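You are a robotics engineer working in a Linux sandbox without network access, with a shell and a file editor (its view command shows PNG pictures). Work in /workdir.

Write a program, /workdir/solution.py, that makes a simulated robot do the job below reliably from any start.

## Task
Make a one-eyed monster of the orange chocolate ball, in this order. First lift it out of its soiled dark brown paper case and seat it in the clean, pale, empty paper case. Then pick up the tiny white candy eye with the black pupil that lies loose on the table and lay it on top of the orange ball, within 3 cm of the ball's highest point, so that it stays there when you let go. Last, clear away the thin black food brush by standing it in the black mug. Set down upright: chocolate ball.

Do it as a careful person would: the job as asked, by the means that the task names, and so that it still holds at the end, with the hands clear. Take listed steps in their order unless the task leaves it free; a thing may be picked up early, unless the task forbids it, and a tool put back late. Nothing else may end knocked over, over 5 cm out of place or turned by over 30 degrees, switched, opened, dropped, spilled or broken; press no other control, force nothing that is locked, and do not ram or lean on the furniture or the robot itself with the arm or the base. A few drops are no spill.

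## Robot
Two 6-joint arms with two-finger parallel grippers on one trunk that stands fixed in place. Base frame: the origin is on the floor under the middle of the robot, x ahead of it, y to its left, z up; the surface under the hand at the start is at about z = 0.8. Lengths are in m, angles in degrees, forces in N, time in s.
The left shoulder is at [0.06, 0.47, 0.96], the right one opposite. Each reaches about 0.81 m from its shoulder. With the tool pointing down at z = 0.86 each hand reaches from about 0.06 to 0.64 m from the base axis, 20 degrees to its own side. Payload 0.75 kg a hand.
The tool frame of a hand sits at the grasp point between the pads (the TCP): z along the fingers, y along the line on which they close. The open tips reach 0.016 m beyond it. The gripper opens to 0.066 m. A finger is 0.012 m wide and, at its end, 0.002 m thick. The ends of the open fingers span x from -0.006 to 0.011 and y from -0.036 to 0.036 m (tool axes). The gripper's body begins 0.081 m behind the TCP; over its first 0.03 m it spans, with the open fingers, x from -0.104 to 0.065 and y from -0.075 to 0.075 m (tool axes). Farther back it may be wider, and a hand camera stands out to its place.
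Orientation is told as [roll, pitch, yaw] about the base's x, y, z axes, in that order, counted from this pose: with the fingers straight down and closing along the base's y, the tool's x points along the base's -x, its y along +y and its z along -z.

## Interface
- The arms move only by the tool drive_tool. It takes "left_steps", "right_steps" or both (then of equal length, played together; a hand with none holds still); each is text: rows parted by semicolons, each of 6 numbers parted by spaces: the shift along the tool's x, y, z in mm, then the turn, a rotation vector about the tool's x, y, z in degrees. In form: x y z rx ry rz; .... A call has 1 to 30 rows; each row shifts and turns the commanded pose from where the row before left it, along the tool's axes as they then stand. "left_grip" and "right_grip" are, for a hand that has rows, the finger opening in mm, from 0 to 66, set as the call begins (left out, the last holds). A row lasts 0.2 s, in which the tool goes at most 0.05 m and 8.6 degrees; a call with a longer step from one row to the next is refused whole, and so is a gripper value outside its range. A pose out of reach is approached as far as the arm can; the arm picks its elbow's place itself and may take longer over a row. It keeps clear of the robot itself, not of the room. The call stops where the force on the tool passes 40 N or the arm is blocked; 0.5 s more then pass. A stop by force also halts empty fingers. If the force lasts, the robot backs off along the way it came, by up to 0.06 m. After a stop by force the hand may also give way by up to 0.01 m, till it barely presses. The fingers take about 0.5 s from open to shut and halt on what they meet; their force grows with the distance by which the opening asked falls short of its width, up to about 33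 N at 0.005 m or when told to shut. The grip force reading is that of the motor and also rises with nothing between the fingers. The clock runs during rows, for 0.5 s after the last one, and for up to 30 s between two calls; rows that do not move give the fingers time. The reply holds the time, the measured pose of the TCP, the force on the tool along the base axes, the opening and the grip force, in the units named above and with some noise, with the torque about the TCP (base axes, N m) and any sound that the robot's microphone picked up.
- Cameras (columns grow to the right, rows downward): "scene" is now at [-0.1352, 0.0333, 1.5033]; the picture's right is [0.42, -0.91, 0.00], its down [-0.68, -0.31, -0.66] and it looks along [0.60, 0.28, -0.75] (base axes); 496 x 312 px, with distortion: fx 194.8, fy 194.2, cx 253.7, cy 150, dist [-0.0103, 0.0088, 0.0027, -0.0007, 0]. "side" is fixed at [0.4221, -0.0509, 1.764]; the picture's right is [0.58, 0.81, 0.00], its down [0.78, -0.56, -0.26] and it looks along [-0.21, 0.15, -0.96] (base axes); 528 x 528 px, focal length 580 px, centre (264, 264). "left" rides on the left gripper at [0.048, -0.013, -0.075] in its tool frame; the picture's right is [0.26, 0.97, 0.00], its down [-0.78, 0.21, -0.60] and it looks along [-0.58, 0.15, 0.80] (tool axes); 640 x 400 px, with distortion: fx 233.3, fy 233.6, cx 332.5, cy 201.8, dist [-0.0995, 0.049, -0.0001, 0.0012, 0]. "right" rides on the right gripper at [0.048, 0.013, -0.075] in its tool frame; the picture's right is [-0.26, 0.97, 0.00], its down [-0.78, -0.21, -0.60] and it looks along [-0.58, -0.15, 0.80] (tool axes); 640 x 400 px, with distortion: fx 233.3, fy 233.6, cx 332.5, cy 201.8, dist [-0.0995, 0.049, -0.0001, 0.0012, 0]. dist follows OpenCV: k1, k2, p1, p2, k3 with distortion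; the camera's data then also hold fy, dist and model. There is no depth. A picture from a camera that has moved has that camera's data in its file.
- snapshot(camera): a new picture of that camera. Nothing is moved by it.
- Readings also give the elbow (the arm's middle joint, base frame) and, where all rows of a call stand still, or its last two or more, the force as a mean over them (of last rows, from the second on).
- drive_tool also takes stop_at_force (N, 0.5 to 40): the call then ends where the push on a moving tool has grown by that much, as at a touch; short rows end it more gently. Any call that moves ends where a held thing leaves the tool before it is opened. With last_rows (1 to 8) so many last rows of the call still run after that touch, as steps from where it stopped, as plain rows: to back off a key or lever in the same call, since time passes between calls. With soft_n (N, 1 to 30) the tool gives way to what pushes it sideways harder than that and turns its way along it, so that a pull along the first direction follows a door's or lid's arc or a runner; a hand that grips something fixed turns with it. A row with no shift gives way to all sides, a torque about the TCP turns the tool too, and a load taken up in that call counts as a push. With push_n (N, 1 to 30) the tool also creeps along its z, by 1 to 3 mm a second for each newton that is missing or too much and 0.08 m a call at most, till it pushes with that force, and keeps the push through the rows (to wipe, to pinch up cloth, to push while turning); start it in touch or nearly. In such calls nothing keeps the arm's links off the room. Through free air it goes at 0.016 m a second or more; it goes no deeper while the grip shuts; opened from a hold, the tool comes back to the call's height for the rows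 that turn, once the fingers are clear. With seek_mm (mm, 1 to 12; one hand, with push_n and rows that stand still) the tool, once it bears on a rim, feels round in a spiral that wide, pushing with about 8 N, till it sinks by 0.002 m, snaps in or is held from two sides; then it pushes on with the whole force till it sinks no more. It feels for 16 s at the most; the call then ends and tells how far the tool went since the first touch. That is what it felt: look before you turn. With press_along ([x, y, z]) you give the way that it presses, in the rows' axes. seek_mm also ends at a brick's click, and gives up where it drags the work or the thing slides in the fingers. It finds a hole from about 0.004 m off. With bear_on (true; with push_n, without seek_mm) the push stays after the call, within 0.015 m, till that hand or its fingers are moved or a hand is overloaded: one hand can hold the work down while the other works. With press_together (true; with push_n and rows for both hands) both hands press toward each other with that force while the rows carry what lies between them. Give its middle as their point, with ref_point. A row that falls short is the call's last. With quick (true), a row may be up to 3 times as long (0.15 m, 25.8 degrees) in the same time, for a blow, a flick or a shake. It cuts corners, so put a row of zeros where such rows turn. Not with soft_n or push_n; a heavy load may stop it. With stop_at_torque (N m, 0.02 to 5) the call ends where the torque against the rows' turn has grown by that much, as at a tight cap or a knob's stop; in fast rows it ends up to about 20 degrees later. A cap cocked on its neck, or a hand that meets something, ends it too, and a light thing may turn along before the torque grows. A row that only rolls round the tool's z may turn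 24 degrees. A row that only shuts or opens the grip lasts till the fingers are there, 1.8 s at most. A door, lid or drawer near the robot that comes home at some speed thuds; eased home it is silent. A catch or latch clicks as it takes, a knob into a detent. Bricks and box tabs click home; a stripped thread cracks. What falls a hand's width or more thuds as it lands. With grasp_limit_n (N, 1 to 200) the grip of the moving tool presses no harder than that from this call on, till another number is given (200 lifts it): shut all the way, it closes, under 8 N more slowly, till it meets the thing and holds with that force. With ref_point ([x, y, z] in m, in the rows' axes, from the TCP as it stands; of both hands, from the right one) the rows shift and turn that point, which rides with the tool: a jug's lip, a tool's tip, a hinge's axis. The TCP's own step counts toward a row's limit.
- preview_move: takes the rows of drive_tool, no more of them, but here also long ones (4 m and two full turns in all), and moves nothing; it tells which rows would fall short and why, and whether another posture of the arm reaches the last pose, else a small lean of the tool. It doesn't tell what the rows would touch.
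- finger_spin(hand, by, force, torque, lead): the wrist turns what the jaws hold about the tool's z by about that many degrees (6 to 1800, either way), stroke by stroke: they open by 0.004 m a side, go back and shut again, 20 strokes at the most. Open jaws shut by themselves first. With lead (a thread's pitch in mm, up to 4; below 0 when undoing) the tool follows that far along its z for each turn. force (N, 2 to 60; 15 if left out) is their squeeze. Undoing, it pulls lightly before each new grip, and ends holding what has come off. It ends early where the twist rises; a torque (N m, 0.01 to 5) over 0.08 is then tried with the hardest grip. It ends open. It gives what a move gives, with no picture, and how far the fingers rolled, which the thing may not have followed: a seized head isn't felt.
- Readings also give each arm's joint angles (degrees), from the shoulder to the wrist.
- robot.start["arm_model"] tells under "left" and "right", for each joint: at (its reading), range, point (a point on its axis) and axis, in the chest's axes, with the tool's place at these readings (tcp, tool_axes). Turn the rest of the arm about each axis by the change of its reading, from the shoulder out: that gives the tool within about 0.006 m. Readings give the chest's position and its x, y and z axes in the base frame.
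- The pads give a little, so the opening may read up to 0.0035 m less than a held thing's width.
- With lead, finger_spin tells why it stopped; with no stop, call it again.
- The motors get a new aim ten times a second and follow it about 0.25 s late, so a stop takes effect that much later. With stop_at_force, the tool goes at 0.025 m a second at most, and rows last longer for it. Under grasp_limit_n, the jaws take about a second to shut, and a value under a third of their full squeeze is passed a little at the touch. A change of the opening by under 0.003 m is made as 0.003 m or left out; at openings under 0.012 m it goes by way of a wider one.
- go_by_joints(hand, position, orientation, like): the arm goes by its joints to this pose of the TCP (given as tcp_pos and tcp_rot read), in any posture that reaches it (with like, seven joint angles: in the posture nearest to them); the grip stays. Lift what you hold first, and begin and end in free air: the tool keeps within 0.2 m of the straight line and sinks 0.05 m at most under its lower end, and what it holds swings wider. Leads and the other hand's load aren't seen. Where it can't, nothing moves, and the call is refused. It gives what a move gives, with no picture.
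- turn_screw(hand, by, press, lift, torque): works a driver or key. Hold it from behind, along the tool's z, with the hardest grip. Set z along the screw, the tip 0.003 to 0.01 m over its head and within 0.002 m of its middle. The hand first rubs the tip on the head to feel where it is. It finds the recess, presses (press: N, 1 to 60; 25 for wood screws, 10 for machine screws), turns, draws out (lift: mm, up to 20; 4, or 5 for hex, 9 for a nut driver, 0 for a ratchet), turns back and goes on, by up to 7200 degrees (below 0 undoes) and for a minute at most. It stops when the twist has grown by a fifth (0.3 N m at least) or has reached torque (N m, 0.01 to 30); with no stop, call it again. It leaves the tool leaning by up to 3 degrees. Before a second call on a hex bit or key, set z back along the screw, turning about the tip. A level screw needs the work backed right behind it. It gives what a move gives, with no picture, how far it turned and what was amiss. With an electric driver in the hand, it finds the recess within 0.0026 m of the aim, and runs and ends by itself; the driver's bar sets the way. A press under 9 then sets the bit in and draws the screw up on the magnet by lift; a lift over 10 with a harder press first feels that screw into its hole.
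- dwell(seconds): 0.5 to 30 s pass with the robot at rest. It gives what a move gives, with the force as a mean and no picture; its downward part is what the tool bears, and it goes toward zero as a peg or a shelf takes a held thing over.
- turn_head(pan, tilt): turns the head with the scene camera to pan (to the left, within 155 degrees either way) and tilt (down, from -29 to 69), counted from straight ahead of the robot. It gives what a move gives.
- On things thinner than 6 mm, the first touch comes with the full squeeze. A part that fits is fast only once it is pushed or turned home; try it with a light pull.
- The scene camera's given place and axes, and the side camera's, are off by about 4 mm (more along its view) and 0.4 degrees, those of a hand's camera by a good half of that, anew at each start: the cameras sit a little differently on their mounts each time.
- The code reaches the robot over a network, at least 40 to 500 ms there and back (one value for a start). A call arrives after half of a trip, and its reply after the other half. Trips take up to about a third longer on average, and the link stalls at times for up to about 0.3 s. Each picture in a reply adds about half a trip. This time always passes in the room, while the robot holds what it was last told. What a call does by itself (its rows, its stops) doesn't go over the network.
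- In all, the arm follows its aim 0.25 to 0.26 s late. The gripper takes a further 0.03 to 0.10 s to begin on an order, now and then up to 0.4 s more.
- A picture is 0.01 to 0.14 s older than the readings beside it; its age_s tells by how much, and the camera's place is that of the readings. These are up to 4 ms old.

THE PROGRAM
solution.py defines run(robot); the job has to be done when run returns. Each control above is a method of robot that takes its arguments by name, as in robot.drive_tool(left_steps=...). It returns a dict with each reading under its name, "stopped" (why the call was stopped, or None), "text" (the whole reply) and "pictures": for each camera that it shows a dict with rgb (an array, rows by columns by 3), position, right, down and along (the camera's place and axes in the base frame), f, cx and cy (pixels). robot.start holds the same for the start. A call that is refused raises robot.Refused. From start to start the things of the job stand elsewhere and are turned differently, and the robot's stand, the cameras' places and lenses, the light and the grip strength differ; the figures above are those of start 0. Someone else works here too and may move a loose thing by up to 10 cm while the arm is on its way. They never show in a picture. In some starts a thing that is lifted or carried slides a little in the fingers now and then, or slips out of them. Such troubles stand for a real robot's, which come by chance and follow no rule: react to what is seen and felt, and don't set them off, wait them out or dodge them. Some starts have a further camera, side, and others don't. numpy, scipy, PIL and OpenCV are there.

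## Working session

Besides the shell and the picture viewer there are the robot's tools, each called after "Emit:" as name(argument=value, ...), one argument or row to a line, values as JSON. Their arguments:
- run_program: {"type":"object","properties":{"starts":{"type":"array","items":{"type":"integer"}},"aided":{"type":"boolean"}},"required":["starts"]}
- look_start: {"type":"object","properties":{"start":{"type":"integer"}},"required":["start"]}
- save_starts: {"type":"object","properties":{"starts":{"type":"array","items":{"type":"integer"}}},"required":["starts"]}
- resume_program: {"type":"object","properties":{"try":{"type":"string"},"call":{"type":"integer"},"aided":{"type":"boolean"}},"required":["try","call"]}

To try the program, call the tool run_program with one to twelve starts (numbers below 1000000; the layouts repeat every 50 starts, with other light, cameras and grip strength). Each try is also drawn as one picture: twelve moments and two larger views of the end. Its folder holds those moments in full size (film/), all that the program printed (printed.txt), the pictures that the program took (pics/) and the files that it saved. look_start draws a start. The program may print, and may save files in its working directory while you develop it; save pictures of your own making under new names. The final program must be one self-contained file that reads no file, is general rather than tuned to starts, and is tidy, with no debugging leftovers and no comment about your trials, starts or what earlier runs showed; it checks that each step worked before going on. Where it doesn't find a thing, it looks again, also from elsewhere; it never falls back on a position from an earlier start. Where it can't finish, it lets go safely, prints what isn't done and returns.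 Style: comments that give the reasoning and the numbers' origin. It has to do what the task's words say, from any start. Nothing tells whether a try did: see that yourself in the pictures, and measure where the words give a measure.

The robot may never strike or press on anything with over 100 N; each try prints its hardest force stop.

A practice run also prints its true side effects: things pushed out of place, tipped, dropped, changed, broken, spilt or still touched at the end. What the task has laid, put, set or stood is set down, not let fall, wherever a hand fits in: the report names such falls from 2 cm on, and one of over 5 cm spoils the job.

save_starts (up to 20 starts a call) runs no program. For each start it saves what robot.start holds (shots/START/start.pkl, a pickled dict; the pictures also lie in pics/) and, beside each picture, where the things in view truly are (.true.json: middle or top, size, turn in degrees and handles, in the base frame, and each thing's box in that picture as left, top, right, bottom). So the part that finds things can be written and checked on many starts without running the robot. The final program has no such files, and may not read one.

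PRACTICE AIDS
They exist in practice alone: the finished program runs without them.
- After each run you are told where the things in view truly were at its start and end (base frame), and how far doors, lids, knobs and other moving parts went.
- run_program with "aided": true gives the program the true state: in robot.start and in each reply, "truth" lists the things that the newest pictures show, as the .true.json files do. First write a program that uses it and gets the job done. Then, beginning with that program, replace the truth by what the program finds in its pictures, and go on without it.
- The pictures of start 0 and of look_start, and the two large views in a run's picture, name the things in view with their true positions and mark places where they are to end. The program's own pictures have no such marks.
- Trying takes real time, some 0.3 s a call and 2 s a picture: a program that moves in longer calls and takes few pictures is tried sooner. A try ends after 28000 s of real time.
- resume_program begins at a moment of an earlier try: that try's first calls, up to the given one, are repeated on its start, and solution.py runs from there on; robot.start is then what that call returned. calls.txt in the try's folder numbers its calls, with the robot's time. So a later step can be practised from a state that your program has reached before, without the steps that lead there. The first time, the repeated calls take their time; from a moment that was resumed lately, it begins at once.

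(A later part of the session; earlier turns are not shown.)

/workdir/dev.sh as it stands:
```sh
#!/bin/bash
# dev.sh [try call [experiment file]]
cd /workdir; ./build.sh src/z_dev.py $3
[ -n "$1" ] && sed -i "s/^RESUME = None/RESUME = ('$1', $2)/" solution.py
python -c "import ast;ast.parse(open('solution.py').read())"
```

```bash
cd /workdir; cat src/a_head.py src/b_const.py src/g_room.py src/z_dev.py
```

```text
"""One-eyed chocolate monster: ball into the clean case, eye onto the ball, brush into the mug.

The arms' readings are off by several degrees and their joints stick, while the ball leaves
1 mm of play on either side of the open fingers. So the program first calibrates itself (each
hand camera against its fingertips, the joints against the table's pattern), then measures every
thing from close by just before it acts, and checks each step in a new picture.

Units are m, s, N and radians, unless a name or a comment says otherwise.
"""
import collections
import itertools

import cv2
import numpy as np
from scipy.ndimage import binary_closing, grey_closing, label, map_coordinates, uniform_filter1d
from scipy.optimize import least_squares

# ---------------------------------------------------------------- sizes

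TABLE = 0.8                     # height of the table top
UP = np.array([0.0, 0.0, 1.0])
BALL_R = 0.032
BALL_Z = TABLE + 0.033          # its middle, when it rests on a case's paper floor
FOOT_R = 0.012                  # of the flat foot that it stands on
FOOT_TILT = 2 * np.arctan(FOOT_R / BALL_R)      # tipped over, it rests on its side and the foot's edge
CASE_R = 0.0385                 # middle of the pleated rim
CASE_Z = TABLE + 0.029
PLEATS = 50
CASES = ("clean case", "soiled case")
EYE_H = 0.004
EYE_R = 0.0053
PUPIL_R = 0.0025
BRUSH_L = 0.153
BRUSH_Z = TABLE + 0.003         # its axis, when it lies on the table
BRUSH_GRIP = 0.035              # from its upper end: the fingers then stay 20 mm above the mug's rim
MUG_R = 0.039
RIM_R = 0.038                   # middle of its rim
MUG_Z = TABLE + 0.095
MUG_FLOOR = TABLE + 0.007

# The part of the table in which the hands can work: x from, x to, y from, y to.
ZONE = (0.16, 0.62, -0.36, 0.50)
BACK_X, BACK_Z = 0.645, 0.96    # behind it stand the decorations, the nearest candle this high
SAFE_Z = MUG_Z + 0.02           # fingertips at this height clear all that stands in it
MOVED = 0.012                   # two looks at a thing that hasn't been moved agree within this

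# The gripper in tool axes. The fingers are wedges that end in an edge 9.7 mm long and 2.2 mm
# thick. All poses below are those of TIP, the point midway between the two edges.
TIP = np.array([0.0035, 0.0, 0.0165])
TIP_HALF = 0.0049
TIP_THICK = 0.0022
FLARE_NEAR, FLARE_FAR = 0.208, 0.354    # slopes of a wedge's sides, toward and away from the camera
FLARE_OUT, FLARE_IN = 0.406, 0.095      # slopes of its back and of its pad
FULL_OPEN = 66                          # mm
AJAR = 24                               # mm; leaves the eye and the brush 7 mm of play on either side
BALL_SQUEEZE, EYE_SQUEEZE, BRUSH_SQUEEZE = 16, 8, 20


class Trouble(Exception):
    """A step did not go as planned; it can be begun anew from a fresh look."""


class Missing(Exception):
    """A thing doesn't show from anywhere, so trying again is of no use."""


# ---------------------------------------------------------------- geometry

def unit(v):
    return v / np.linalg.norm(v, axis=-1, keepdims=True)


def rot(vector):
    return cv2.Rodrigues(np.asarray(vector, float))[0]


def rotvec(matrix):
    return cv2.Rodrigues(np.ascontiguousarray(matrix))[0].ravel()


def angle_about(axis, a, b):
    """The turn about a unit axis that brings a into the half plane of b."""
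    return np.arctan2(axis @ np.cross(a, b), a @ b - (a @ axis) * (b @ axis))


def heading(angle):
    return np.stack([np.cos(angle), np.sin(angle), np.zeros_like(angle)], -1)


def circle(count):
    return heading(np.arange(count) * 2 * np.pi / count)


def attitude(yaw, lean):
    """Tool axes with the jaws level and the fingers leaning from straight down toward yaw."""
    return rot(UP * yaw) @ rot([0.0, -lean, 0.0]) @ np.diag([-1.0, 1.0, -1.0])


def lean_of(tool):
    return np.arcsin(-tool[2, 0])


def tilt_of(base):
    """How far from upright a thing is whose base faces this way."""
    return np.arccos(np.clip(-base[2], -1, 1))


def level_grid(zone, z, step):
    x, y = np.meshgrid(np.arange(zone[0], zone[1], step), np.arange(zone[2], zone[3], step),
                       indexing="ij")
    return np.stack([x, y, np.full_like(x, z)], -1)


def tilts(most, step=0.028):
    """Axes tilted every way from upright, by up to most; a step is 1 mm on the ball."""
    turns = level_grid((-most, most, -most, most), 0, step).reshape(-1, 3)
    return np.array([rot(turn) for turn in turns if np.linalg.norm(turn) < most])


def at_height(point, z):
    return np.array([point[0], point[1], z])


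def around(point, reach):
    """The part of the zone near a point."""
    x, y = np.clip(point[:2], ZONE[::2], ZONE[1::2])
    return (max(x - reach, ZONE[0]), min(x + reach, ZONE[1]), max(y - reach, ZONE[2]), min(y + reach, ZONE[3]))


def in_zone(points, zone):
    x, y = points[..., 0], points[..., 1]
    return (zone[0] < x) & (x < zone[1]) & (zone[2] < y) & (y < zone[3])


def apart(a, b):
    """Distance in plan; of two things with ends, the greater of the distances between them."""
    return float(np.linalg.norm((a - b)[..., :2], axis=-1).max())


def middle_of(place):
    return place.reshape(-1, 3).mean(0)


def best(options):
    """Of tuples that begin with a score, the one with the highest."""
    return max(options, key=lambda option: option[0])


# ---------------------------------------------------------------- keeping clear

def hand_points(opening):
    """Points on the gripper's skin, from its tips in tool axes, at most 25 mm apart."""
    fingers = finger_corners(opening, (0.0, 0.006, 0.013, 0.022, 0.035, 0.055, 0.08)).reshape(-1, 3)
    # The body's stated box, continued back to the wrist, and the camera that stands out from it.
    box = itertools.product(np.linspace(-0.104, 0.065, 8), np.linspace(-0.075, 0.075, 7),
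                            (-0.081, -0.105, -0.13, -0.155))
    camera = itertools.product((0.048, 0.065), (-0.035, 0.0, 0.035), (-0.068,))
    return np.vstack([fingers, np.array(list(box) + list(camera)) - TIP])


def stand_off(tip, tool):
    """Where a hand waits and looks before it goes to tip: drawn back till it is above the mug."""
    return tip - tool[:, 2] * max(0.07, (SAFE_Z - tip[2]) / -tool[2, 2])


def approach(tip, tool):
    """The poses that a grasp passes through: on the way in, at the thing, and lifting it."""
    far = stand_off(tip, tool)
    return [(place, tool) for place in (far, (far + tip) / 2, tip, tip + 0.045 * UP)]


class Room:
    """Where the things were last seen, and how near a hand comes to them."""

    # Each thing as upright posts under its noted place: their radius, and a padding all round.
    SHAPES = {"ball": (0, BALL_R), "soiled case": (CASE_R + 0.001, 0), "mug": (MUG_R, 0),
              "clean case": (CASE_R + 0.001, 0), "eye": (EYE_R, 0), "brush": (0, 0.004),
              "standing brush": (0.065, 0)}

    def __init__(self):
        self.at = {}                        # by name: a middle, or the two ends of the brush
        self.lost = {}                      # by name: where to begin the search
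        self.front = ZONE[0]                # x of the table's front edge
        self.seat = None                    # the case that the ball sits in, or "table", if known
        self.foot = -UP                     # the way that the ball's foot faces, as far as is known
        self.upright = True                 # false from a fall until the ball is set upright again
        self.knots = []                     # the dark blots that the table had from the start
        self.pushed = collections.defaultdict(float)    # by name: how far the hands have shifted it
        self.whim = 0.0                     # chance in the merits, so that a retry goes another way
        self.daring = 0.0                   # how much of the margins a plan may use up
        self.dice = np.random.default_rng(0)
        self.handle = np.ones(36, bool)     # the directions in which the mug's handle may lie

    def note(self, name, place):
        if name == "mug" and (name not in self.at or apart(place, self.at[name]) > MOVED):
            self.handle[:] = True
        self.at[name] = place
        self.lost.pop(name, None)
        if name == "mug" and "standing brush" in self.at:
            self.at["standing brush"] = place + 0.04 * UP
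        if name == "ball" and self.seat in CASES:
            self.at[self.seat] = at_height(place, CASE_Z)

    def lose(self, name):
        self.lost[name] = middle_of(self.at.pop(name))
        return Trouble("the %s isn't where it was" % name)

    def on_spot(self, place):
        """The things that stand on one spot, as the ball and its case do."""
        return [name for name, spot in self.at.items() if apart(spot, place) < 0.015]

    def posts(self, without):
        """Rows of x, y, top, radius, padding."""
        posts = [(*spot, *self.SHAPES[name]) for name, place in self.at.items() if name not in without
                 for spot in (np.linspace(*place, 24) if name == "brush" else [place])]
        if "mug" in self.at:
            posts += [(*spot[:2], TABLE + 0.066, 0, 0.02)
                      for spot in self.at["mug"] + 0.058 * circle(36)[self.handle]]
        return np.array(posts).reshape(-1, 5)

    def clearance(self, tip, tool, points, without=()):
        """The least gap between these points of a hand and the room, less what they may be off.

        That is 2 mm at the fingertips and grows by 3 degrees' worth with the distance from them.
        The last 15 mm of the fingers may come down on the table.
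        """
        far = np.linalg.norm(points * [1, 0, 1], axis=1)
        x, y, z = (tip + points @ tool.T).T
        gaps = np.minimum(np.where(far > 0.015, z - TABLE, 1),
                          np.maximum(BACK_X - x, z - BACK_Z))
        posts = self.posts(without)
        if len(posts):
            aside = np.hypot(x[:, None] - posts[:, 0], y[:, None] - posts[:, 1]) - posts[:, 3]
            above = z[:, None] - posts[:, 2]
            outside = np.hypot(np.maximum(aside, 0), np.maximum(above, 0))
            depth = np.minimum(np.maximum(aside, above), 0)
            gaps = np.minimum(gaps, (outside + depth - posts[:, 4]).min(1))
        return (gaps - 0.002 - 0.05 * far).min()

    def covers(self, place, view, names):
        """Whether a camera has a place in line with the ball or with the mouth of a case or the mug."""
        return any(apart(view.on_level(view.pixels(place), spot[2]), spot) < MUG_R
                   for name, spot in self.at.items() if name in names)

    def merit(self, arm, poses, points, without=()):
        """How well an arm can take all these poses: 1 with room to spare, -9 not at all.

        Enough to spare is 8 mm from the things and 8 degrees from the joints' limits. An elbow
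        bent by under 45 degrees costs a little: friction then reads as nearly the 40 N of a stop.
        """
        merit, bend = 1.0, np.radians(45)
        for tip, tool in poses:
            q = arm.joints(tip, tool)
            if q is None:
                return -9.0
            gap = self.clearance(tip, tool, points, without)
            if gap < -0.002 - self.daring:      # margins and all, the gripper is smaller than its box
                return -9.0
            merit = min(merit, arm.leeway(q) / np.radians(8), gap / 0.008)
            bend = min(bend, q[2] - arm.chain.straight)
        return merit - (45 - np.degrees(bend)) / 80 + self.whim * self.dice.random()

    def grasps(self, arm, place, lean, grasp, mm, without=()):
        """(merit, tool axes) for each way to turn a hand for a grasp at this lean and opening.

        grasp gives the fingertips' place for the thing's place and the tool axes.
        """
        # The camera's line of sight to the fingertips has to be free, too.
        points = np.vstack([hand_points(mm / 1000), np.linspace(0, 1, 8)[:, None] * arm.lens_place])
        without = self.on_spot(place) + list(without)
        most = 90 if self.daring else 60
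        tools = {turn: attitude(arm.bearing(place) + np.radians(turn), lean)
                 for turn in range(-most, most + 1, 10)}
        return [(self.merit(arm, approach(grasp(place, tool), tool), points, without) - abs(turn) / 500, tool)
                for turn, tool in tools.items()]




RESUME = None
EXP = None
JOBS = []
_init = Worker.__init__
def _init2(self, robot):
    _init(self, robot); JOBS.append(self)
Worker.__init__ = _init2
class Done(BaseException): pass
_run = run
def run(robot):
    import pickle, traceback, sys
    log, old, start = [], [], robot.start
    if RESUME:
        start, old = pickle.load(open('/workdir/runs/%s/log.pkl' % RESUME[0], 'rb'))
        old = old[:RESUME[1]]
    class W:
        Refused = robot.Refused
        def __getattr__(s, name):
            def call(**kw):
                if len(log) < len(old):
                    assert old[len(log)][0] == name, (len(log), name, old[len(log)][0])
                    log.append(old[len(log)]); return log[-1][2]
                if EXP and len(log) == len(old) and JOBS:
                    EXP(JOBS.pop()); raise Done
                try:
                    r = getattr(robot, name)(**kw)
                except robot.Refused as e:
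                    log.append((name, kw, e.args)); raise
                log.append((name, kw, r)); return r
            return call
    W.start = start
    np.set_printoptions(precision=2, suppress=True, linewidth=200)
    class Out:
        fresh = True
        def write(s, t):
            if s.fresh and t.strip(): out.write('%3d ' % len(log))
            out.write(t); s.fresh = t.endswith('\n')
        def flush(s): pass
    out = open('out.txt', 'w'); so = sys.stdout; sys.stdout = Out()
    try:
        _run(W())
    except Done:
        pass
    finally:
        sys.stdout = so; out.close()
        pickle.dump((start, log), open('log.pkl', 'wb'))
        print(''.join(l for l in open('out.txt') if l[4:5] != '#')[-700:])
```

```bash
cd /workdir; cat runs/031_start1/out.txt | cut -c1-200 | sed -n 1,200p | grep -n -A60 "plan eye" | tail -110; cat x6.py
```

```text
54-104 # sight mug [array([-2., -3.,  0.])]
55-104 # mug contrast 0.8459037168404049
56-107 # sight eye [array([-0.09, -0.35, -0.  ])]
57-110 # touch [ 1.43 -0.9   7.55] 2.0
58-111 # touch [ 1.67 -0.98  7.54] 3.9947577414821653
59-112 # touch [ 1.79 -1.29  7.65] 5.994757741482165
60-114 # eye miss [ 4.44  0.77 -0.78] 807.7374971474575 [np.float64(0.6016680002212524), np.float64(0.572076141834259)]
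61-121 # touch [-2.06  1.19 -1.41] 0.0
62-122 # touch [-2.27  1.01 -2.81] 0.0
63-123 # touch [-1.93  1.18 -4.02] 0.7870553611872815
64-124 # touch [-1.59  1.65 -4.2 ] 2.6081425578370308
65-126 # eye miss [-2.27 -1.03  0.4 ] 803.6364831926608 [np.float64(0.5656301975250244), np.float64(0.5826517939567566)]
66-127 # grip eye 0.0004 0.7
67-129 Trouble: the eye isn't where it was
68-134 # search eye [np.float64(0.4574227142333984), array([518.6 , 122.05, 804.  ])]
69:134 # plan eye left 10.0 -0.7221989155325201 10 0
70-136 # sight ball [array([ 0.21, -0.16, -0.5 ]), array([ 0.21, -0.15, -0.49]), array([ 0.21, -0.15, -0.5 ])]
71-137 # sight mug [array([-3.,  0.,  0.])]
72-137 # mug contrast 0.8171117519962285
73-139 # sight ball [array([-0.17, -0.36,  0.42]), array([-0.17, -0.37,  0.42]), array([-0.17, -0.37,  0.42])]
74-141 # sight eye [array([ 0.05, -0.71, -0.  ])]
75-142 # sight mug [array([-2., -3.,  0.])]
76-142 # mug contrast 0.8474262700741014
77-144 # sight eye [array([0.53, 0.14, 0.  ])]
78-147 # touch [-0.23 -1.78  4.92] 1.1149461400491427
79-148 # touch [-0.51 -2.08  4.4 ] 2.5998057764119418
80-149 # touch [-0.28 -2.14  4.38] 4.581788085780908
81-150 # touch [-0.05 -2.25  4.48] 6.581788085780908
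82-152 # eye miss [ 1.45  0.62 -0.26] 804.4693332460523 [np.float64(0.5554988384246826), np.float64(0.616822361946106)]
83-153 # grip eye 0.0 15.6
84-155 Trouble: the eye isn't where it was
85-160 # search eye [np.float64(0.44642977595329286), array([518.54, 120.91, 804.  ])]
86:160 # plan eye left 10.0 -0.4200799056862783 10 0
87-162 # sight ball [array([-0.01,  0.79, -0.31]), array([-0.01,  0.79, -0.31]), array([-0.01,  0.79, -0.31])]
88-163 # sight mug [array([-3.,  0.,  0.])]
89-163 # mug contrast 0.8126373078438807
90-165 # sight ball [array([-0.05, -0.1 ,  0.46]), array([-0.05, -0.1 ,  0.46]), array([-0.05, -0.1 ,  0.46])]
91-167 # sight eye [array([ 0.09, -0.47, -0.  ])]
92-168 # sight mug [array([-2., -3.,  0.])]
93-168 # mug contrast 0.8383295867073397
94-170 # sight eye [array([0.75, 0.25, 0.  ])]
95-173 # touch [-0.27 -0.97  4.35] 1.8955349985229057
96-174 # touch [-0.24 -1.1   4.35] 3.8953255740973267
97-175 # touch [ 0.04 -1.33  4.68] 5.895325574097327
98-177 # eye miss [ 2.37 -0.19 -0.42] 804.7582079150269 [np.float64(0.5794591903686523), np.float64(0.5942268371582031)]
99-178 # grip eye 0.0007 1.4
100-180 Trouble: the eye isn't where it was
101-185 # search eye [np.float64(0.49399731040000916), array([520.4 , 122.03, 804.  ])]
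102:185 # plan eye left 10.0 -0.5496225782121631 10 0
103-187 # sight ball [array([-0.05,  0.03, -0.12]), array([-0.04,  0.02, -0.14]), array([-0.06,  0.04, -0.1 ])]
104-188 # sight mug [array([-3.,  0.,  0.])]
105-188 # mug contrast 0.8035029665691802
106-190 # sight ball [array([ 0.21, -0.2 , -0.02]), array([ 0.21, -0.2 , -0.03]), array([ 0.21, -0.2 , -0.02])]
107-192 # sight eye [array([ 0.04, -0.39,  0.  ])]
108-193 # sight mug [array([-2., -1.,  0.])]
109-193 # mug contrast 0.8326009875015126
110-195 # sight eye [array([ 0.48,  0.4 , -0.  ])]
111-198 # touch [-0.11 -1.07  4.37] 1.4967469241899938
112-199 # touch [-0.41 -1.17  4.38] 3.4967469241899938
113-200 # touch [-0.19 -1.28  4.48] 5.496746924189994
114-202 # eye miss [ 2.06 -0.05 -0.36] 804.4710442030444 [np.float64(0.5546499490737915), np.float64(0.582292377948761)]
115-203 # grip eye 0.0 22.8
116-205 Trouble: the eye isn't where it was
117-210 # search eye [np.float64(0.4646951872110367), array([521.62, 121.22, 804.  ])]
118:210 # plan eye left 10.0 -0.6083415983043742 10 0
119-212 # sight ball [array([-0.1 ,  0.14, -0.14]), array([-0.1 ,  0.14, -0.14]), array([-0.1 ,  0.14, -0.14])]
120-213 # sight mug [array([-3.,  2.,  0.])]
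121-213 # mug contrast 0.8039309951539584
122-215 # sight ball [array([ 0.14, -0.02,  0.26]), array([ 0.15, -0.04,  0.25]), array([ 0.14, -0.01,  0.27])]
123-217 # sight eye [array([ 0.61, -0.76, -0.  ])]
124-218 # sight mug [array([-2.,  1.,  0.])]
125-218 # mug contrast 0.8283317544942432
126-221 # sight eye [array([0.28, 0.8 , 0.  ])]
127-224 # touch [-0.36 -0.71  4.18] 0.0
128-225 # touch [-0.37 -0.7   4.08] 1.903259066328376
129-226 # touch [-0.15 -0.79  4.18] 3.903259066328376
130-227 # touch [ 0.92 -1.27  4.39] 5.903259066328376
131-229 # eye miss [ 2.57  0.24 -0.45] 804.3821300664416 [np.float64(0.5988132953643799), np.float64(0.6285635232925415)]
132-233 # touch [-1.15  0.62  0.47] 0.0
133-234 # touch [-0.82  0.5  -0.32] 1.2064657057521115
134-235 # touch [-0.7   0.64 -0.44] 3.0898954582874136
135-237 # eye miss [-0.08 -0.41  0.01] 803.9333939876676 [np.float64(0.5704261660575867), np.float64(0.6281699538230896)]
136-238 # grip eye 0.0007 1.5
137-240 Trouble: the eye isn't where it was
138-245 # search eye [np.float64(0.4697733020782471), array([526.44, 116.74, 804.  ])]
139:245 # plan eye left 14.999999999999998 -0.543011322335776 15 0
140-247 # sight ball [array([ 0.03, -0.1 , -0.61]), array([ 0.03, -0.09, -0.6 ]), array([ 0.03, -0.1 , -0.61])]
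141-248 # sight mug [array([-3.,  2.,  0.])]
142-248 # mug contrast 0.8148701772527733
143-250 # sight ball [array([ 0.02, -0.05,  0.29]), array([ 0.01, -0.03,  0.33])]
144-252 # sight eye [array([ 0.31, -0.5 ,  0.  ])]
145-253 # sight mug [array([-2.,  0.,  0.])]
146-253 # mug contrast 0.8224514477164346
147-256 # sight eye [array([-0.02, -0.13,  0.  ])]
148-260 # touch [ 1.35 -0.72  3.42] 0.0
149-261 # touch [ 1.14 -0.64  3.2 ] 1.7748553827875417
150-262 # touch [ 1.04 -0.74  3.11] 3.685749001309798
151-263 # touch [ 1.38 -1.04  3.2 ] 5.685749001309798
152-265 # eye miss [ 0.53  1.51 -0.14] 802.2432745159233 [np.float64(0.586555540561676), np.float64(0.607825517654419)]
153-267 # grip eye 0.0088 16.9
154-269 # sight ball [array([-0.17, -0.39, -0.27]), array([-0.18, -0.39, -0.26]), array([-0.18, -0.39, -0.26])]
155-271 # touch [0.14 0.4  2.8 ] 0.0
156-272 # touch [0.34 0.42 0.6 ] 0.0
157-273 # touch [ 0.07  0.75 -1.11] 0.0
158-273 # over ball [ 0.07  0.75 -1.11] False
159-275 # touch [-1.29  1.02  1.07] 0.0
160-276 # touch [-1.3   0.93  0.38] 0.37563341518154214
161-276 # over ball [-1.3   0.93  0.38] False
162-280 # sight ball [array([-0.44,  0.42,  0.66]), array([-0.43,  0.42,  0.65]), array([-0.43,  0.42,  0.66])]
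163-280 # eye on ball 0.3083364 [-0.94  0.94 35.98]


# test hook: the first carry lays the eye in a tight place
_carry = Job.carry_low
def _lay(self, arm, tip, tool):
    if self.__dict__.setdefault('lays', 0):
        return _carry(self, arm, tip, tool)
    self.lays += 1
    room = self.room; rng = np.random.default_rng(int(abs(tip[0] * 1e6)))
    for _ in range(400):
        spot = at_height((room.at['mug'] if rng.random() < 0.8 else room.at['ball']) + rng.uniform(0.05, 0.11) * heading(rng.uniform(-3.1, 3.1)), TABLE)
        room.daring = 0.014
        m, t = best(o for lean in LEANS[:5] for o in room.grasps(arm, spot + 0.004 * UP, lean, flat_grasp, AJAR))
        if m < -5 or m > -0.3: continue
        room.daring = 0.0
        if any(best(room.grasps(a, spot, lean, flat_grasp, AJAR))[0] > -5 for a in self.arms for lean in LEANS[::2]): continue
        break
    room.daring = 0.014
    print('TEST lay', spot, m)
    self.hover(arm, stand_off(flat_grasp(spot, t), t), t)
    arm.slide(flat_grasp(spot, t) + 0.012 * UP, t)
    arm.lower(flat_grasp(spot, t) + 0.003 * UP, t, 0)
    self.let_go(spot + EYE_H * UP)
    room.daring = 0.0
    raise Trouble('TEST laid')
Job.carry_low = _lay
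Job.stow_brush = lambda self: (_ for _ in ()).throw(Done())
```

```bash
cd /workdir; ./dev.sh && tail -5 solution.py && grep -c "TEST" solution.py; cat src/d_arm.py
```

```text
        pass
    finally:
        sys.stdout = so; out.close()
        pickle.dump((start, log), open('log.pkl', 'wb'))
        print(''.join(l for l in open('out.txt') if l[4:5] != '#')[-700:])
0
# ---------------------------------------------------------------- one arm

JOINTS = [0, 1, 3, 4, 5, 6]     # the third of the seven readings is a joint that this arm lacks
LEVERS = np.array([0.6, 0.6, 0.45, 0.2, 0.2, 0.08])     # roughly, from each joint to the tips
# A joint starts to move when its aim lies this far below or above it. The shoulder carries the
# arm, so its band shifts and widens with the wrist's reach, by SAG for each metre.
BAND = np.radians([[-0.12, 0.0, -0.8, -0.1, -0.25, -0.15], [0.12, 0.4, 0.05, 0.1, 0.2, 0.15]])
SAG = np.radians([[0, -5.5, 0, 0, 0, 0], [0, -1.35, 0, 0, 0, 0]])
# The share of a miss that goes into a band. It is small since each move also scatters by 0.2 degrees.
LEARNING = np.array([0.1, 0.25, 0.25, 0.1, 0.2, 0.1])


def finger_corners(opening, depths):
    """For each finger, the corners of its cross sections at these depths behind the tips."""
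    return np.array([[[x, side * (opening / 2 + y), -d] for d in depths
                      for x in (TIP_HALF + FLARE_NEAR * d, -TIP_HALF - FLARE_FAR * d)
                      for y in (0.0, TIP_THICK + FLARE_OUT * d)] for side in (-1, 1)])


class Chain:
    """The arm's kinematics, from the robot's own model. Its last three axes meet in the wrist."""

    def __init__(self, model, chest):
        self.limits = np.radians(model["range"])[JOINTS]
        self.points = np.array(model["point"])[JOINTS] + chest
        self.axes = unit(np.array(model["axis"])[JOINTS])
        self.tool = rot(rotvec(np.transpose(model["tool_axes"])))
        self.tcp = np.array(model["tcp"]) + chest
        # Restate the model for all joints at zero.
        self.tcp, self.tool, self.points, self.axes = self.walk(-np.radians(model["at"])[JOINTS])
        self.shoulder = self.points[1]
        self.upper = self.points[2] - self.shoulder
        self.fore = self.points[4] - self.points[2]
        self.wrist = self.tool.T @ (self.points[4] - self.tcp)
        self.straight = angle_about(self.axes[2], self.fore, self.upper)

    def walk(self, q):
        turn, shift, points, axes = np.eye(3), np.zeros(3), [], []
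        for point, axis, angle in zip(self.points, self.axes, q):
            points.append(turn @ point + shift)
            axes.append(turn @ axis)
            turn = turn @ rot(axis * angle)
            shift = points[-1] - turn @ point
        return turn @ self.tcp + shift, turn @ self.tool, np.array(points), np.array(axes)

    def pose(self, q):
        return self.walk(q)[:2]

    def jacobian(self, q):
        tcp, _, points, axes = self.walk(q)
        return np.vstack([np.cross(axes, tcp - points).T, axes.T])

    def solve(self, tcp, tool):
        """Joint angles with the elbow up and the wrist bent down, or None out of reach."""
        a = self.axes
        reach = tcp + tool @ self.wrist - self.shoulder
        upper, fore = np.linalg.norm(self.upper), np.linalg.norm(self.fore)
        bend = (reach @ reach - upper ** 2 - fore ** 2) / (2 * upper * fore)
        if abs(bend) > 1:
            return None
        q = np.zeros(6)
        q[0] = angle_about(a[0], np.cross(a[1], UP), reach)
        q[2] = self.straight + np.arccos(bend)
        q[1] = angle_about(a[1], self.upper + rot(a[2] * q[2]) @ self.fore,
                           rot(-a[0] * q[0]) @ reach)
        rest = (rot(a[0] * q[0]) @ rot(a[1] * q[1]) @ rot(a[2] * q[2])).T @ tool @ self.tool.T
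        q[4] = np.arccos(np.clip(a[3] @ rest @ a[5] * np.sign(a[3] @ a[5]), -1, 1))
        q[3] = angle_about(a[3], rot(a[4] * q[4]) @ a[5], rest @ a[5])
        q[5] = angle_about(a[5], a[4], (rot(a[3] * q[3]) @ rot(a[4] * q[4])).T @ rest @ a[4])
        return q


class Arm:
    """One arm with its camera. Joint angles here are readings; poses are calibrated ones."""

    def __init__(self, robot, side):
        self.robot, self.side = robot, side
        self.sign = 1 if side == "left" else -1
        start = robot.start
        self.chain = Chain(start["arm_model"][side], np.array(start["chest position"]))
        self.offsets = np.zeros(6)      # true joint angles less their readings
        self.tip = TIP.copy()           # the fingertips' true place on the wrist
        self.learnt = np.zeros((2, 6))  # what free moves have shown about the friction bands
        self.take(start)
        self.aim = self.q.copy()
        self.mm = FULL_OPEN             # the opening last asked for
        self.load = np.empty((0, 3))    # points of what it holds, from the tips in tool axes
        view = View(start["pictures"][side])
        tcp, tool = self.chain.pose(self.q)
        self.lens_place = tool.T @ (view.place - tcp) - TIP     # the camera, seen from the tips
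        self.lens_axes = rot(rotvec(tool.T @ view.axes))

    def take(self, reply):
        """Note a reply's readings. The TCP is read finer than the joints, so it refines them."""
        q = np.radians(reply[self.side + "_joint angles"])[JOINTS]
        roll, pitch, yaw = np.radians(reply[self.side + "_tcp_rot"])
        tool = rot(UP * yaw) @ rot([0, pitch, 0]) @ rot([roll, 0, 0]) @ attitude(0, 0)
        tcp, rough = self.chain.pose(q)
        miss = np.r_[reply[self.side + "_tcp_pos"] - tcp, rotvec(tool @ rough.T)]
        # Weights are one over the readings' steps: 0.1 mm, 0.1 degrees.
        weight = np.repeat([1e4, 573.0], 3)
        rows = np.vstack([self.chain.jacobian(q) * weight[:, None], np.eye(6) * 573.0])
        self.q = q + np.linalg.lstsq(rows, np.r_[miss * weight, np.zeros(6)], rcond=None)[0]
        self.opening = reply[self.side + "_opening"]
        self.squeeze = reply[self.side + "_finger_force"]

    def pose(self, q=None):
        tcp, tool = self.chain.pose((self.q if q is None else q) + self.offsets)
        return tcp + tool @ self.tip, tool

    def joints(self, tip, tool):
        """Readings at which the fingertips have this pose, or None if the arm can't take it well."""
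        q = self.chain.solve(tip - tool @ self.tip, tool)
        if q is None:
            return None
        q = q - self.offsets
        return q if self.leeway(q) > 0 else None

    def leeway(self, q):
        """How far the joints are from their stops and from a stretched elbow or a straight wrist.

        4 degrees are kept in hand at the stops for the friction bands; near the two singular
        postures small steps of the tool would take large ones of the joints.
        """
        limits = self.chain.limits
        return min((q - limits[:, 0]).min() - np.radians(4), (limits[:, 1] - q).min() - np.radians(4),
                   q[2] - self.chain.straight - np.radians(14), q[4] - np.radians(12))

    def bearing(self, point):
        """The yaw at which the hand points away from its shoulder."""
        return np.arctan2(*(point - self.chain.shoulder)[1::-1])

    # ------------------------------------------------------------ motion

    def jump(self, q):
        """Go through free air by the joints. This also tells where the aim is after a stop."""
        tcp, tool = self.chain.pose(q)
        turn = tool @ attitude(0, 0).T
        angles = [np.arctan2(turn[2, 1], turn[2, 2]), -np.arcsin(turn[2, 0]),
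                  np.arctan2(turn[1, 0], turn[0, 0])]
        self.take(self.robot.go_by_joints(
            hand=self.side, position=tcp.tolist(), orientation=np.degrees(angles).tolist(),
            like=np.degrees(np.insert(q, 2, 0.0)).tolist()))
        self.aim = q.copy()

    def send(self, aims, **options):
        """Play joint aims as rows of drive_tool, which allows 30 rows of 50 mm and 8.6 degrees."""
        rows, aim = [], self.aim
        tcp, tool = self.chain.pose(aim)
        for goal in aims:
            end, end_tool = self.chain.pose(goal)
            parts = int(max(np.linalg.norm(end - tcp) / 0.045,
                            np.linalg.norm(rotvec(tool.T @ end_tool)) / np.radians(7.8))) + 1
            for q in np.linspace(aim, goal, parts + 1)[1:]:
                end, end_tool = self.chain.pose(q)
                row = np.r_[tool.T @ (end - tcp) * 1000, np.degrees(rotvec(tool.T @ end_tool))]
                rows.append((" ".join("%.4f" % value for value in row), q))
                tcp, tool = end, end_tool
            aim = goal
        for first in range(0, len(rows), 30):
            part = rows[first:first + 30]
            reply = self.robot.drive_tool(
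                **{self.side + "_steps": "; ".join(text for text, _ in part)}, **options)
            self.take(reply)
            self.aim = part[-1][1].copy()
            if reply["stopped"]:
                self.aim = self.q.copy()
                raise Trouble("the %s arm was stopped: %s" % (self.side, reply["stopped"]))

    def band(self, q):
        return BAND + SAG * apart(self.chain.walk(q)[2][4], self.chain.shoulder) + self.learnt

    def follow(self, path, free=True):
        """Go along joint waypoints, one a row, with each joint's aim led by its friction band.

        With free false the hand may touch something, so nothing is learnt about the bands.
        """
        last, lead, aims = self.q, self.aim - self.q, []
        way = np.zeros(6, int)
        for q in path:
            # A step that moves the tips by under 0.5 mm isn't worth crossing a band for.
            moving = np.abs(q - last) * LEVERS > 0.0005
            way = np.where(moving, np.sign(q - last), way).astype(int)
            lead = np.choose(way + 1, [self.band(q)[0], lead, self.band(q)[1]])
            if not aims:
                aims.append(last + lead)    # take up the slack first, so that all start together
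            last = np.where(moving, q, last)
            aims.append(last + lead)
        self.send(aims + aims[-1:] * 2)     # two still rows let the joints come to rest
        if free:
            miss = np.clip(last - self.q, -np.radians(1), np.radians(1))
            self.learnt += LEARNING * miss * [way < 0, way > 0]

    def line(self, tip, tool, step):
        """Joint waypoints for a straight move of the fingertips, step apart."""
        here, now = self.pose()
        turn = rotvec(tool @ now.T)
        count = int(max(np.linalg.norm(tip - here) / step, np.linalg.norm(turn) / np.radians(6))) + 1
        path = []
        for part in np.arange(1, count + 1) / count:
            turned = rot(turn * part) @ now
            q = self.chain.solve(here + (tip - here) * part - turned @ self.tip, turned)
            if q is None or self.leeway(q - self.offsets) < -np.radians(3.5):
                raise Trouble("the %s arm can't go straight there" % self.side)
            path.append(q - self.offsets)
        return path

    def slide(self, tip, tool=None, step=0.012, within=None, free=True):
        """Move straight; with within, correct until the fingertips are that near."""
        tool = self.pose()[1] if tool is None else tool
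        self.follow(self.line(tip, tool, step), free)
        for _ in range(3 if within else 0):
            if np.linalg.norm(self.pose()[0] - tip) < within:
                break
            self.follow(self.line(tip, tool, step), free)

    def lower(self, tip, tool, past=0.012):
        """Go down to 4 mm above tip, then 2 mm at a time to past below it; True if held up before.

        With its joints on their bands' edges the hand follows such a step to 0.5 mm, so a lag of
        2 mm is a touch, of 2 to 3 N. Higher up than expected, it may be slack and has to be greater.
        """
        self.slide(tip + 0.004 * UP, tool, step=0.004, free=False)
        aim, lag = None, 0.0
        for _ in range(16):
            here, now = self.pose()
            step = min(here[2] - tip[2] + past, 0.002)
            if step < 0.0005:
                break
            change = self.line(here - step * UP, now, 1)[-1] - self.q
            if aim is None:     # the joints that do most of the work have their slack taken up
                edges = self.q + self.band(self.q)
                aim = np.where(np.abs(change) * LEVERS < step / 2, self.aim, np.where(
                    change > 0, np.maximum(self.aim, edges[1]), np.minimum(self.aim, edges[0])))
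            aim = aim + change
            self.send([aim] * 3)
            z = self.pose()[0][2]
            lag = 0.0 if here[2] - z > 0.7 * step else lag + step - max(here[2] - z, 0)
            print("# touch", 1000 * (self.pose()[0] - tip), 1000 * lag)  # DEV
            if here[2] - z < step / 2 and lag > 0.0018 + np.clip(z - tip[2] - 0.001, 0, 0.003):
                # Ease off to 1 mm: else the fingers would drag, or sink when they let go.
                self.send([aim - change * (lag - 0.001) / step] * 2)
                return True
        return False

    def raised(self, q, z):
        """These joints, with the arm lifted at the shoulder until the tips are about at z."""
        tip = self.pose(q)[0]
        return q - np.eye(6)[1] * max(z - tip[2], 0) / apart(tip, self.chain.shoulder)

    def upward(self, height):
        """Waypoints straight up, or by the shoulder alone if the wrist is at a stop."""
        tip, tool = self.pose()
        try:
            return self.line(tip + height * UP, tool, 0.006)
        except Trouble:
            return [self.raised(self.q, tip[2] + height)]

    def rise(self, height):
        """Go up slowly and without learning: the fingers may be touching something."""
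        self.follow(self.upward(height), free=False)

    def grip(self, mm, newtons=200):
        """Set the opening, and wait until the jaws stand still."""
        self.mm = mm
        self.send([self.aim] * 4, **{self.side + "_grip": mm, "grasp_limit_n": newtons})
        for _ in range(5):
            before = self.opening
            if abs(before - mm / 1000) < 0.001:
                break
            self.send([self.aim] * 2)
            if abs(self.opening - before) < 0.0003:
                break

    # ------------------------------------------------------------ the hand camera

    def mount(self, view, q):
        tip, tool = self.pose(q)
        view.place, view.axes = tip + tool @ self.lens_place, tool @ self.lens_axes

    def look(self):
        view = View(self.robot.snapshot(camera=self.side)["pictures"][self.side])
        view.arm, view.q, view.opening = self, self.q.copy(), self.opening
        self.mount(view, self.q)
        self.mask_fingers(view)
        return view

    def mask_links(self, view):
        """Blank out the arm in the head's picture: its links are 60 mm thick, its hand 110 mm."""
        _, shoulder, elbow, _, wrist, _ = self.chain.walk(self.q + self.offsets)[2]
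        tip, tool = self.pose()
        for first, last, radius in ((shoulder, elbow, 0.03), (elbow, wrist, 0.03),
                                    (wrist, tip - 0.05 * tool[:, 2], 0.055)):
            for point in np.linspace(first, last, 14):
                view.hide(point, radius)

    def mask_fingers(self, view):
        """Blank out the fingers, as far back as the camera sees them."""
        tip, tool = self.pose(view.q)
        view.free[:] = 1
        for corners in finger_corners(view.opening, (0.0, 0.08)):
            edges = np.linspace(corners[:, None], corners[None], 9).reshape(-1, 3)
            pixels = np.clip(view.pixels(tip + edges @ tool.T), -2000, 2000)
            cv2.fillConvexPoly(view.free, cv2.convexHull(pixels.astype(np.int32)), 0)
        view.free = cv2.erode(view.free, disc(4))
```

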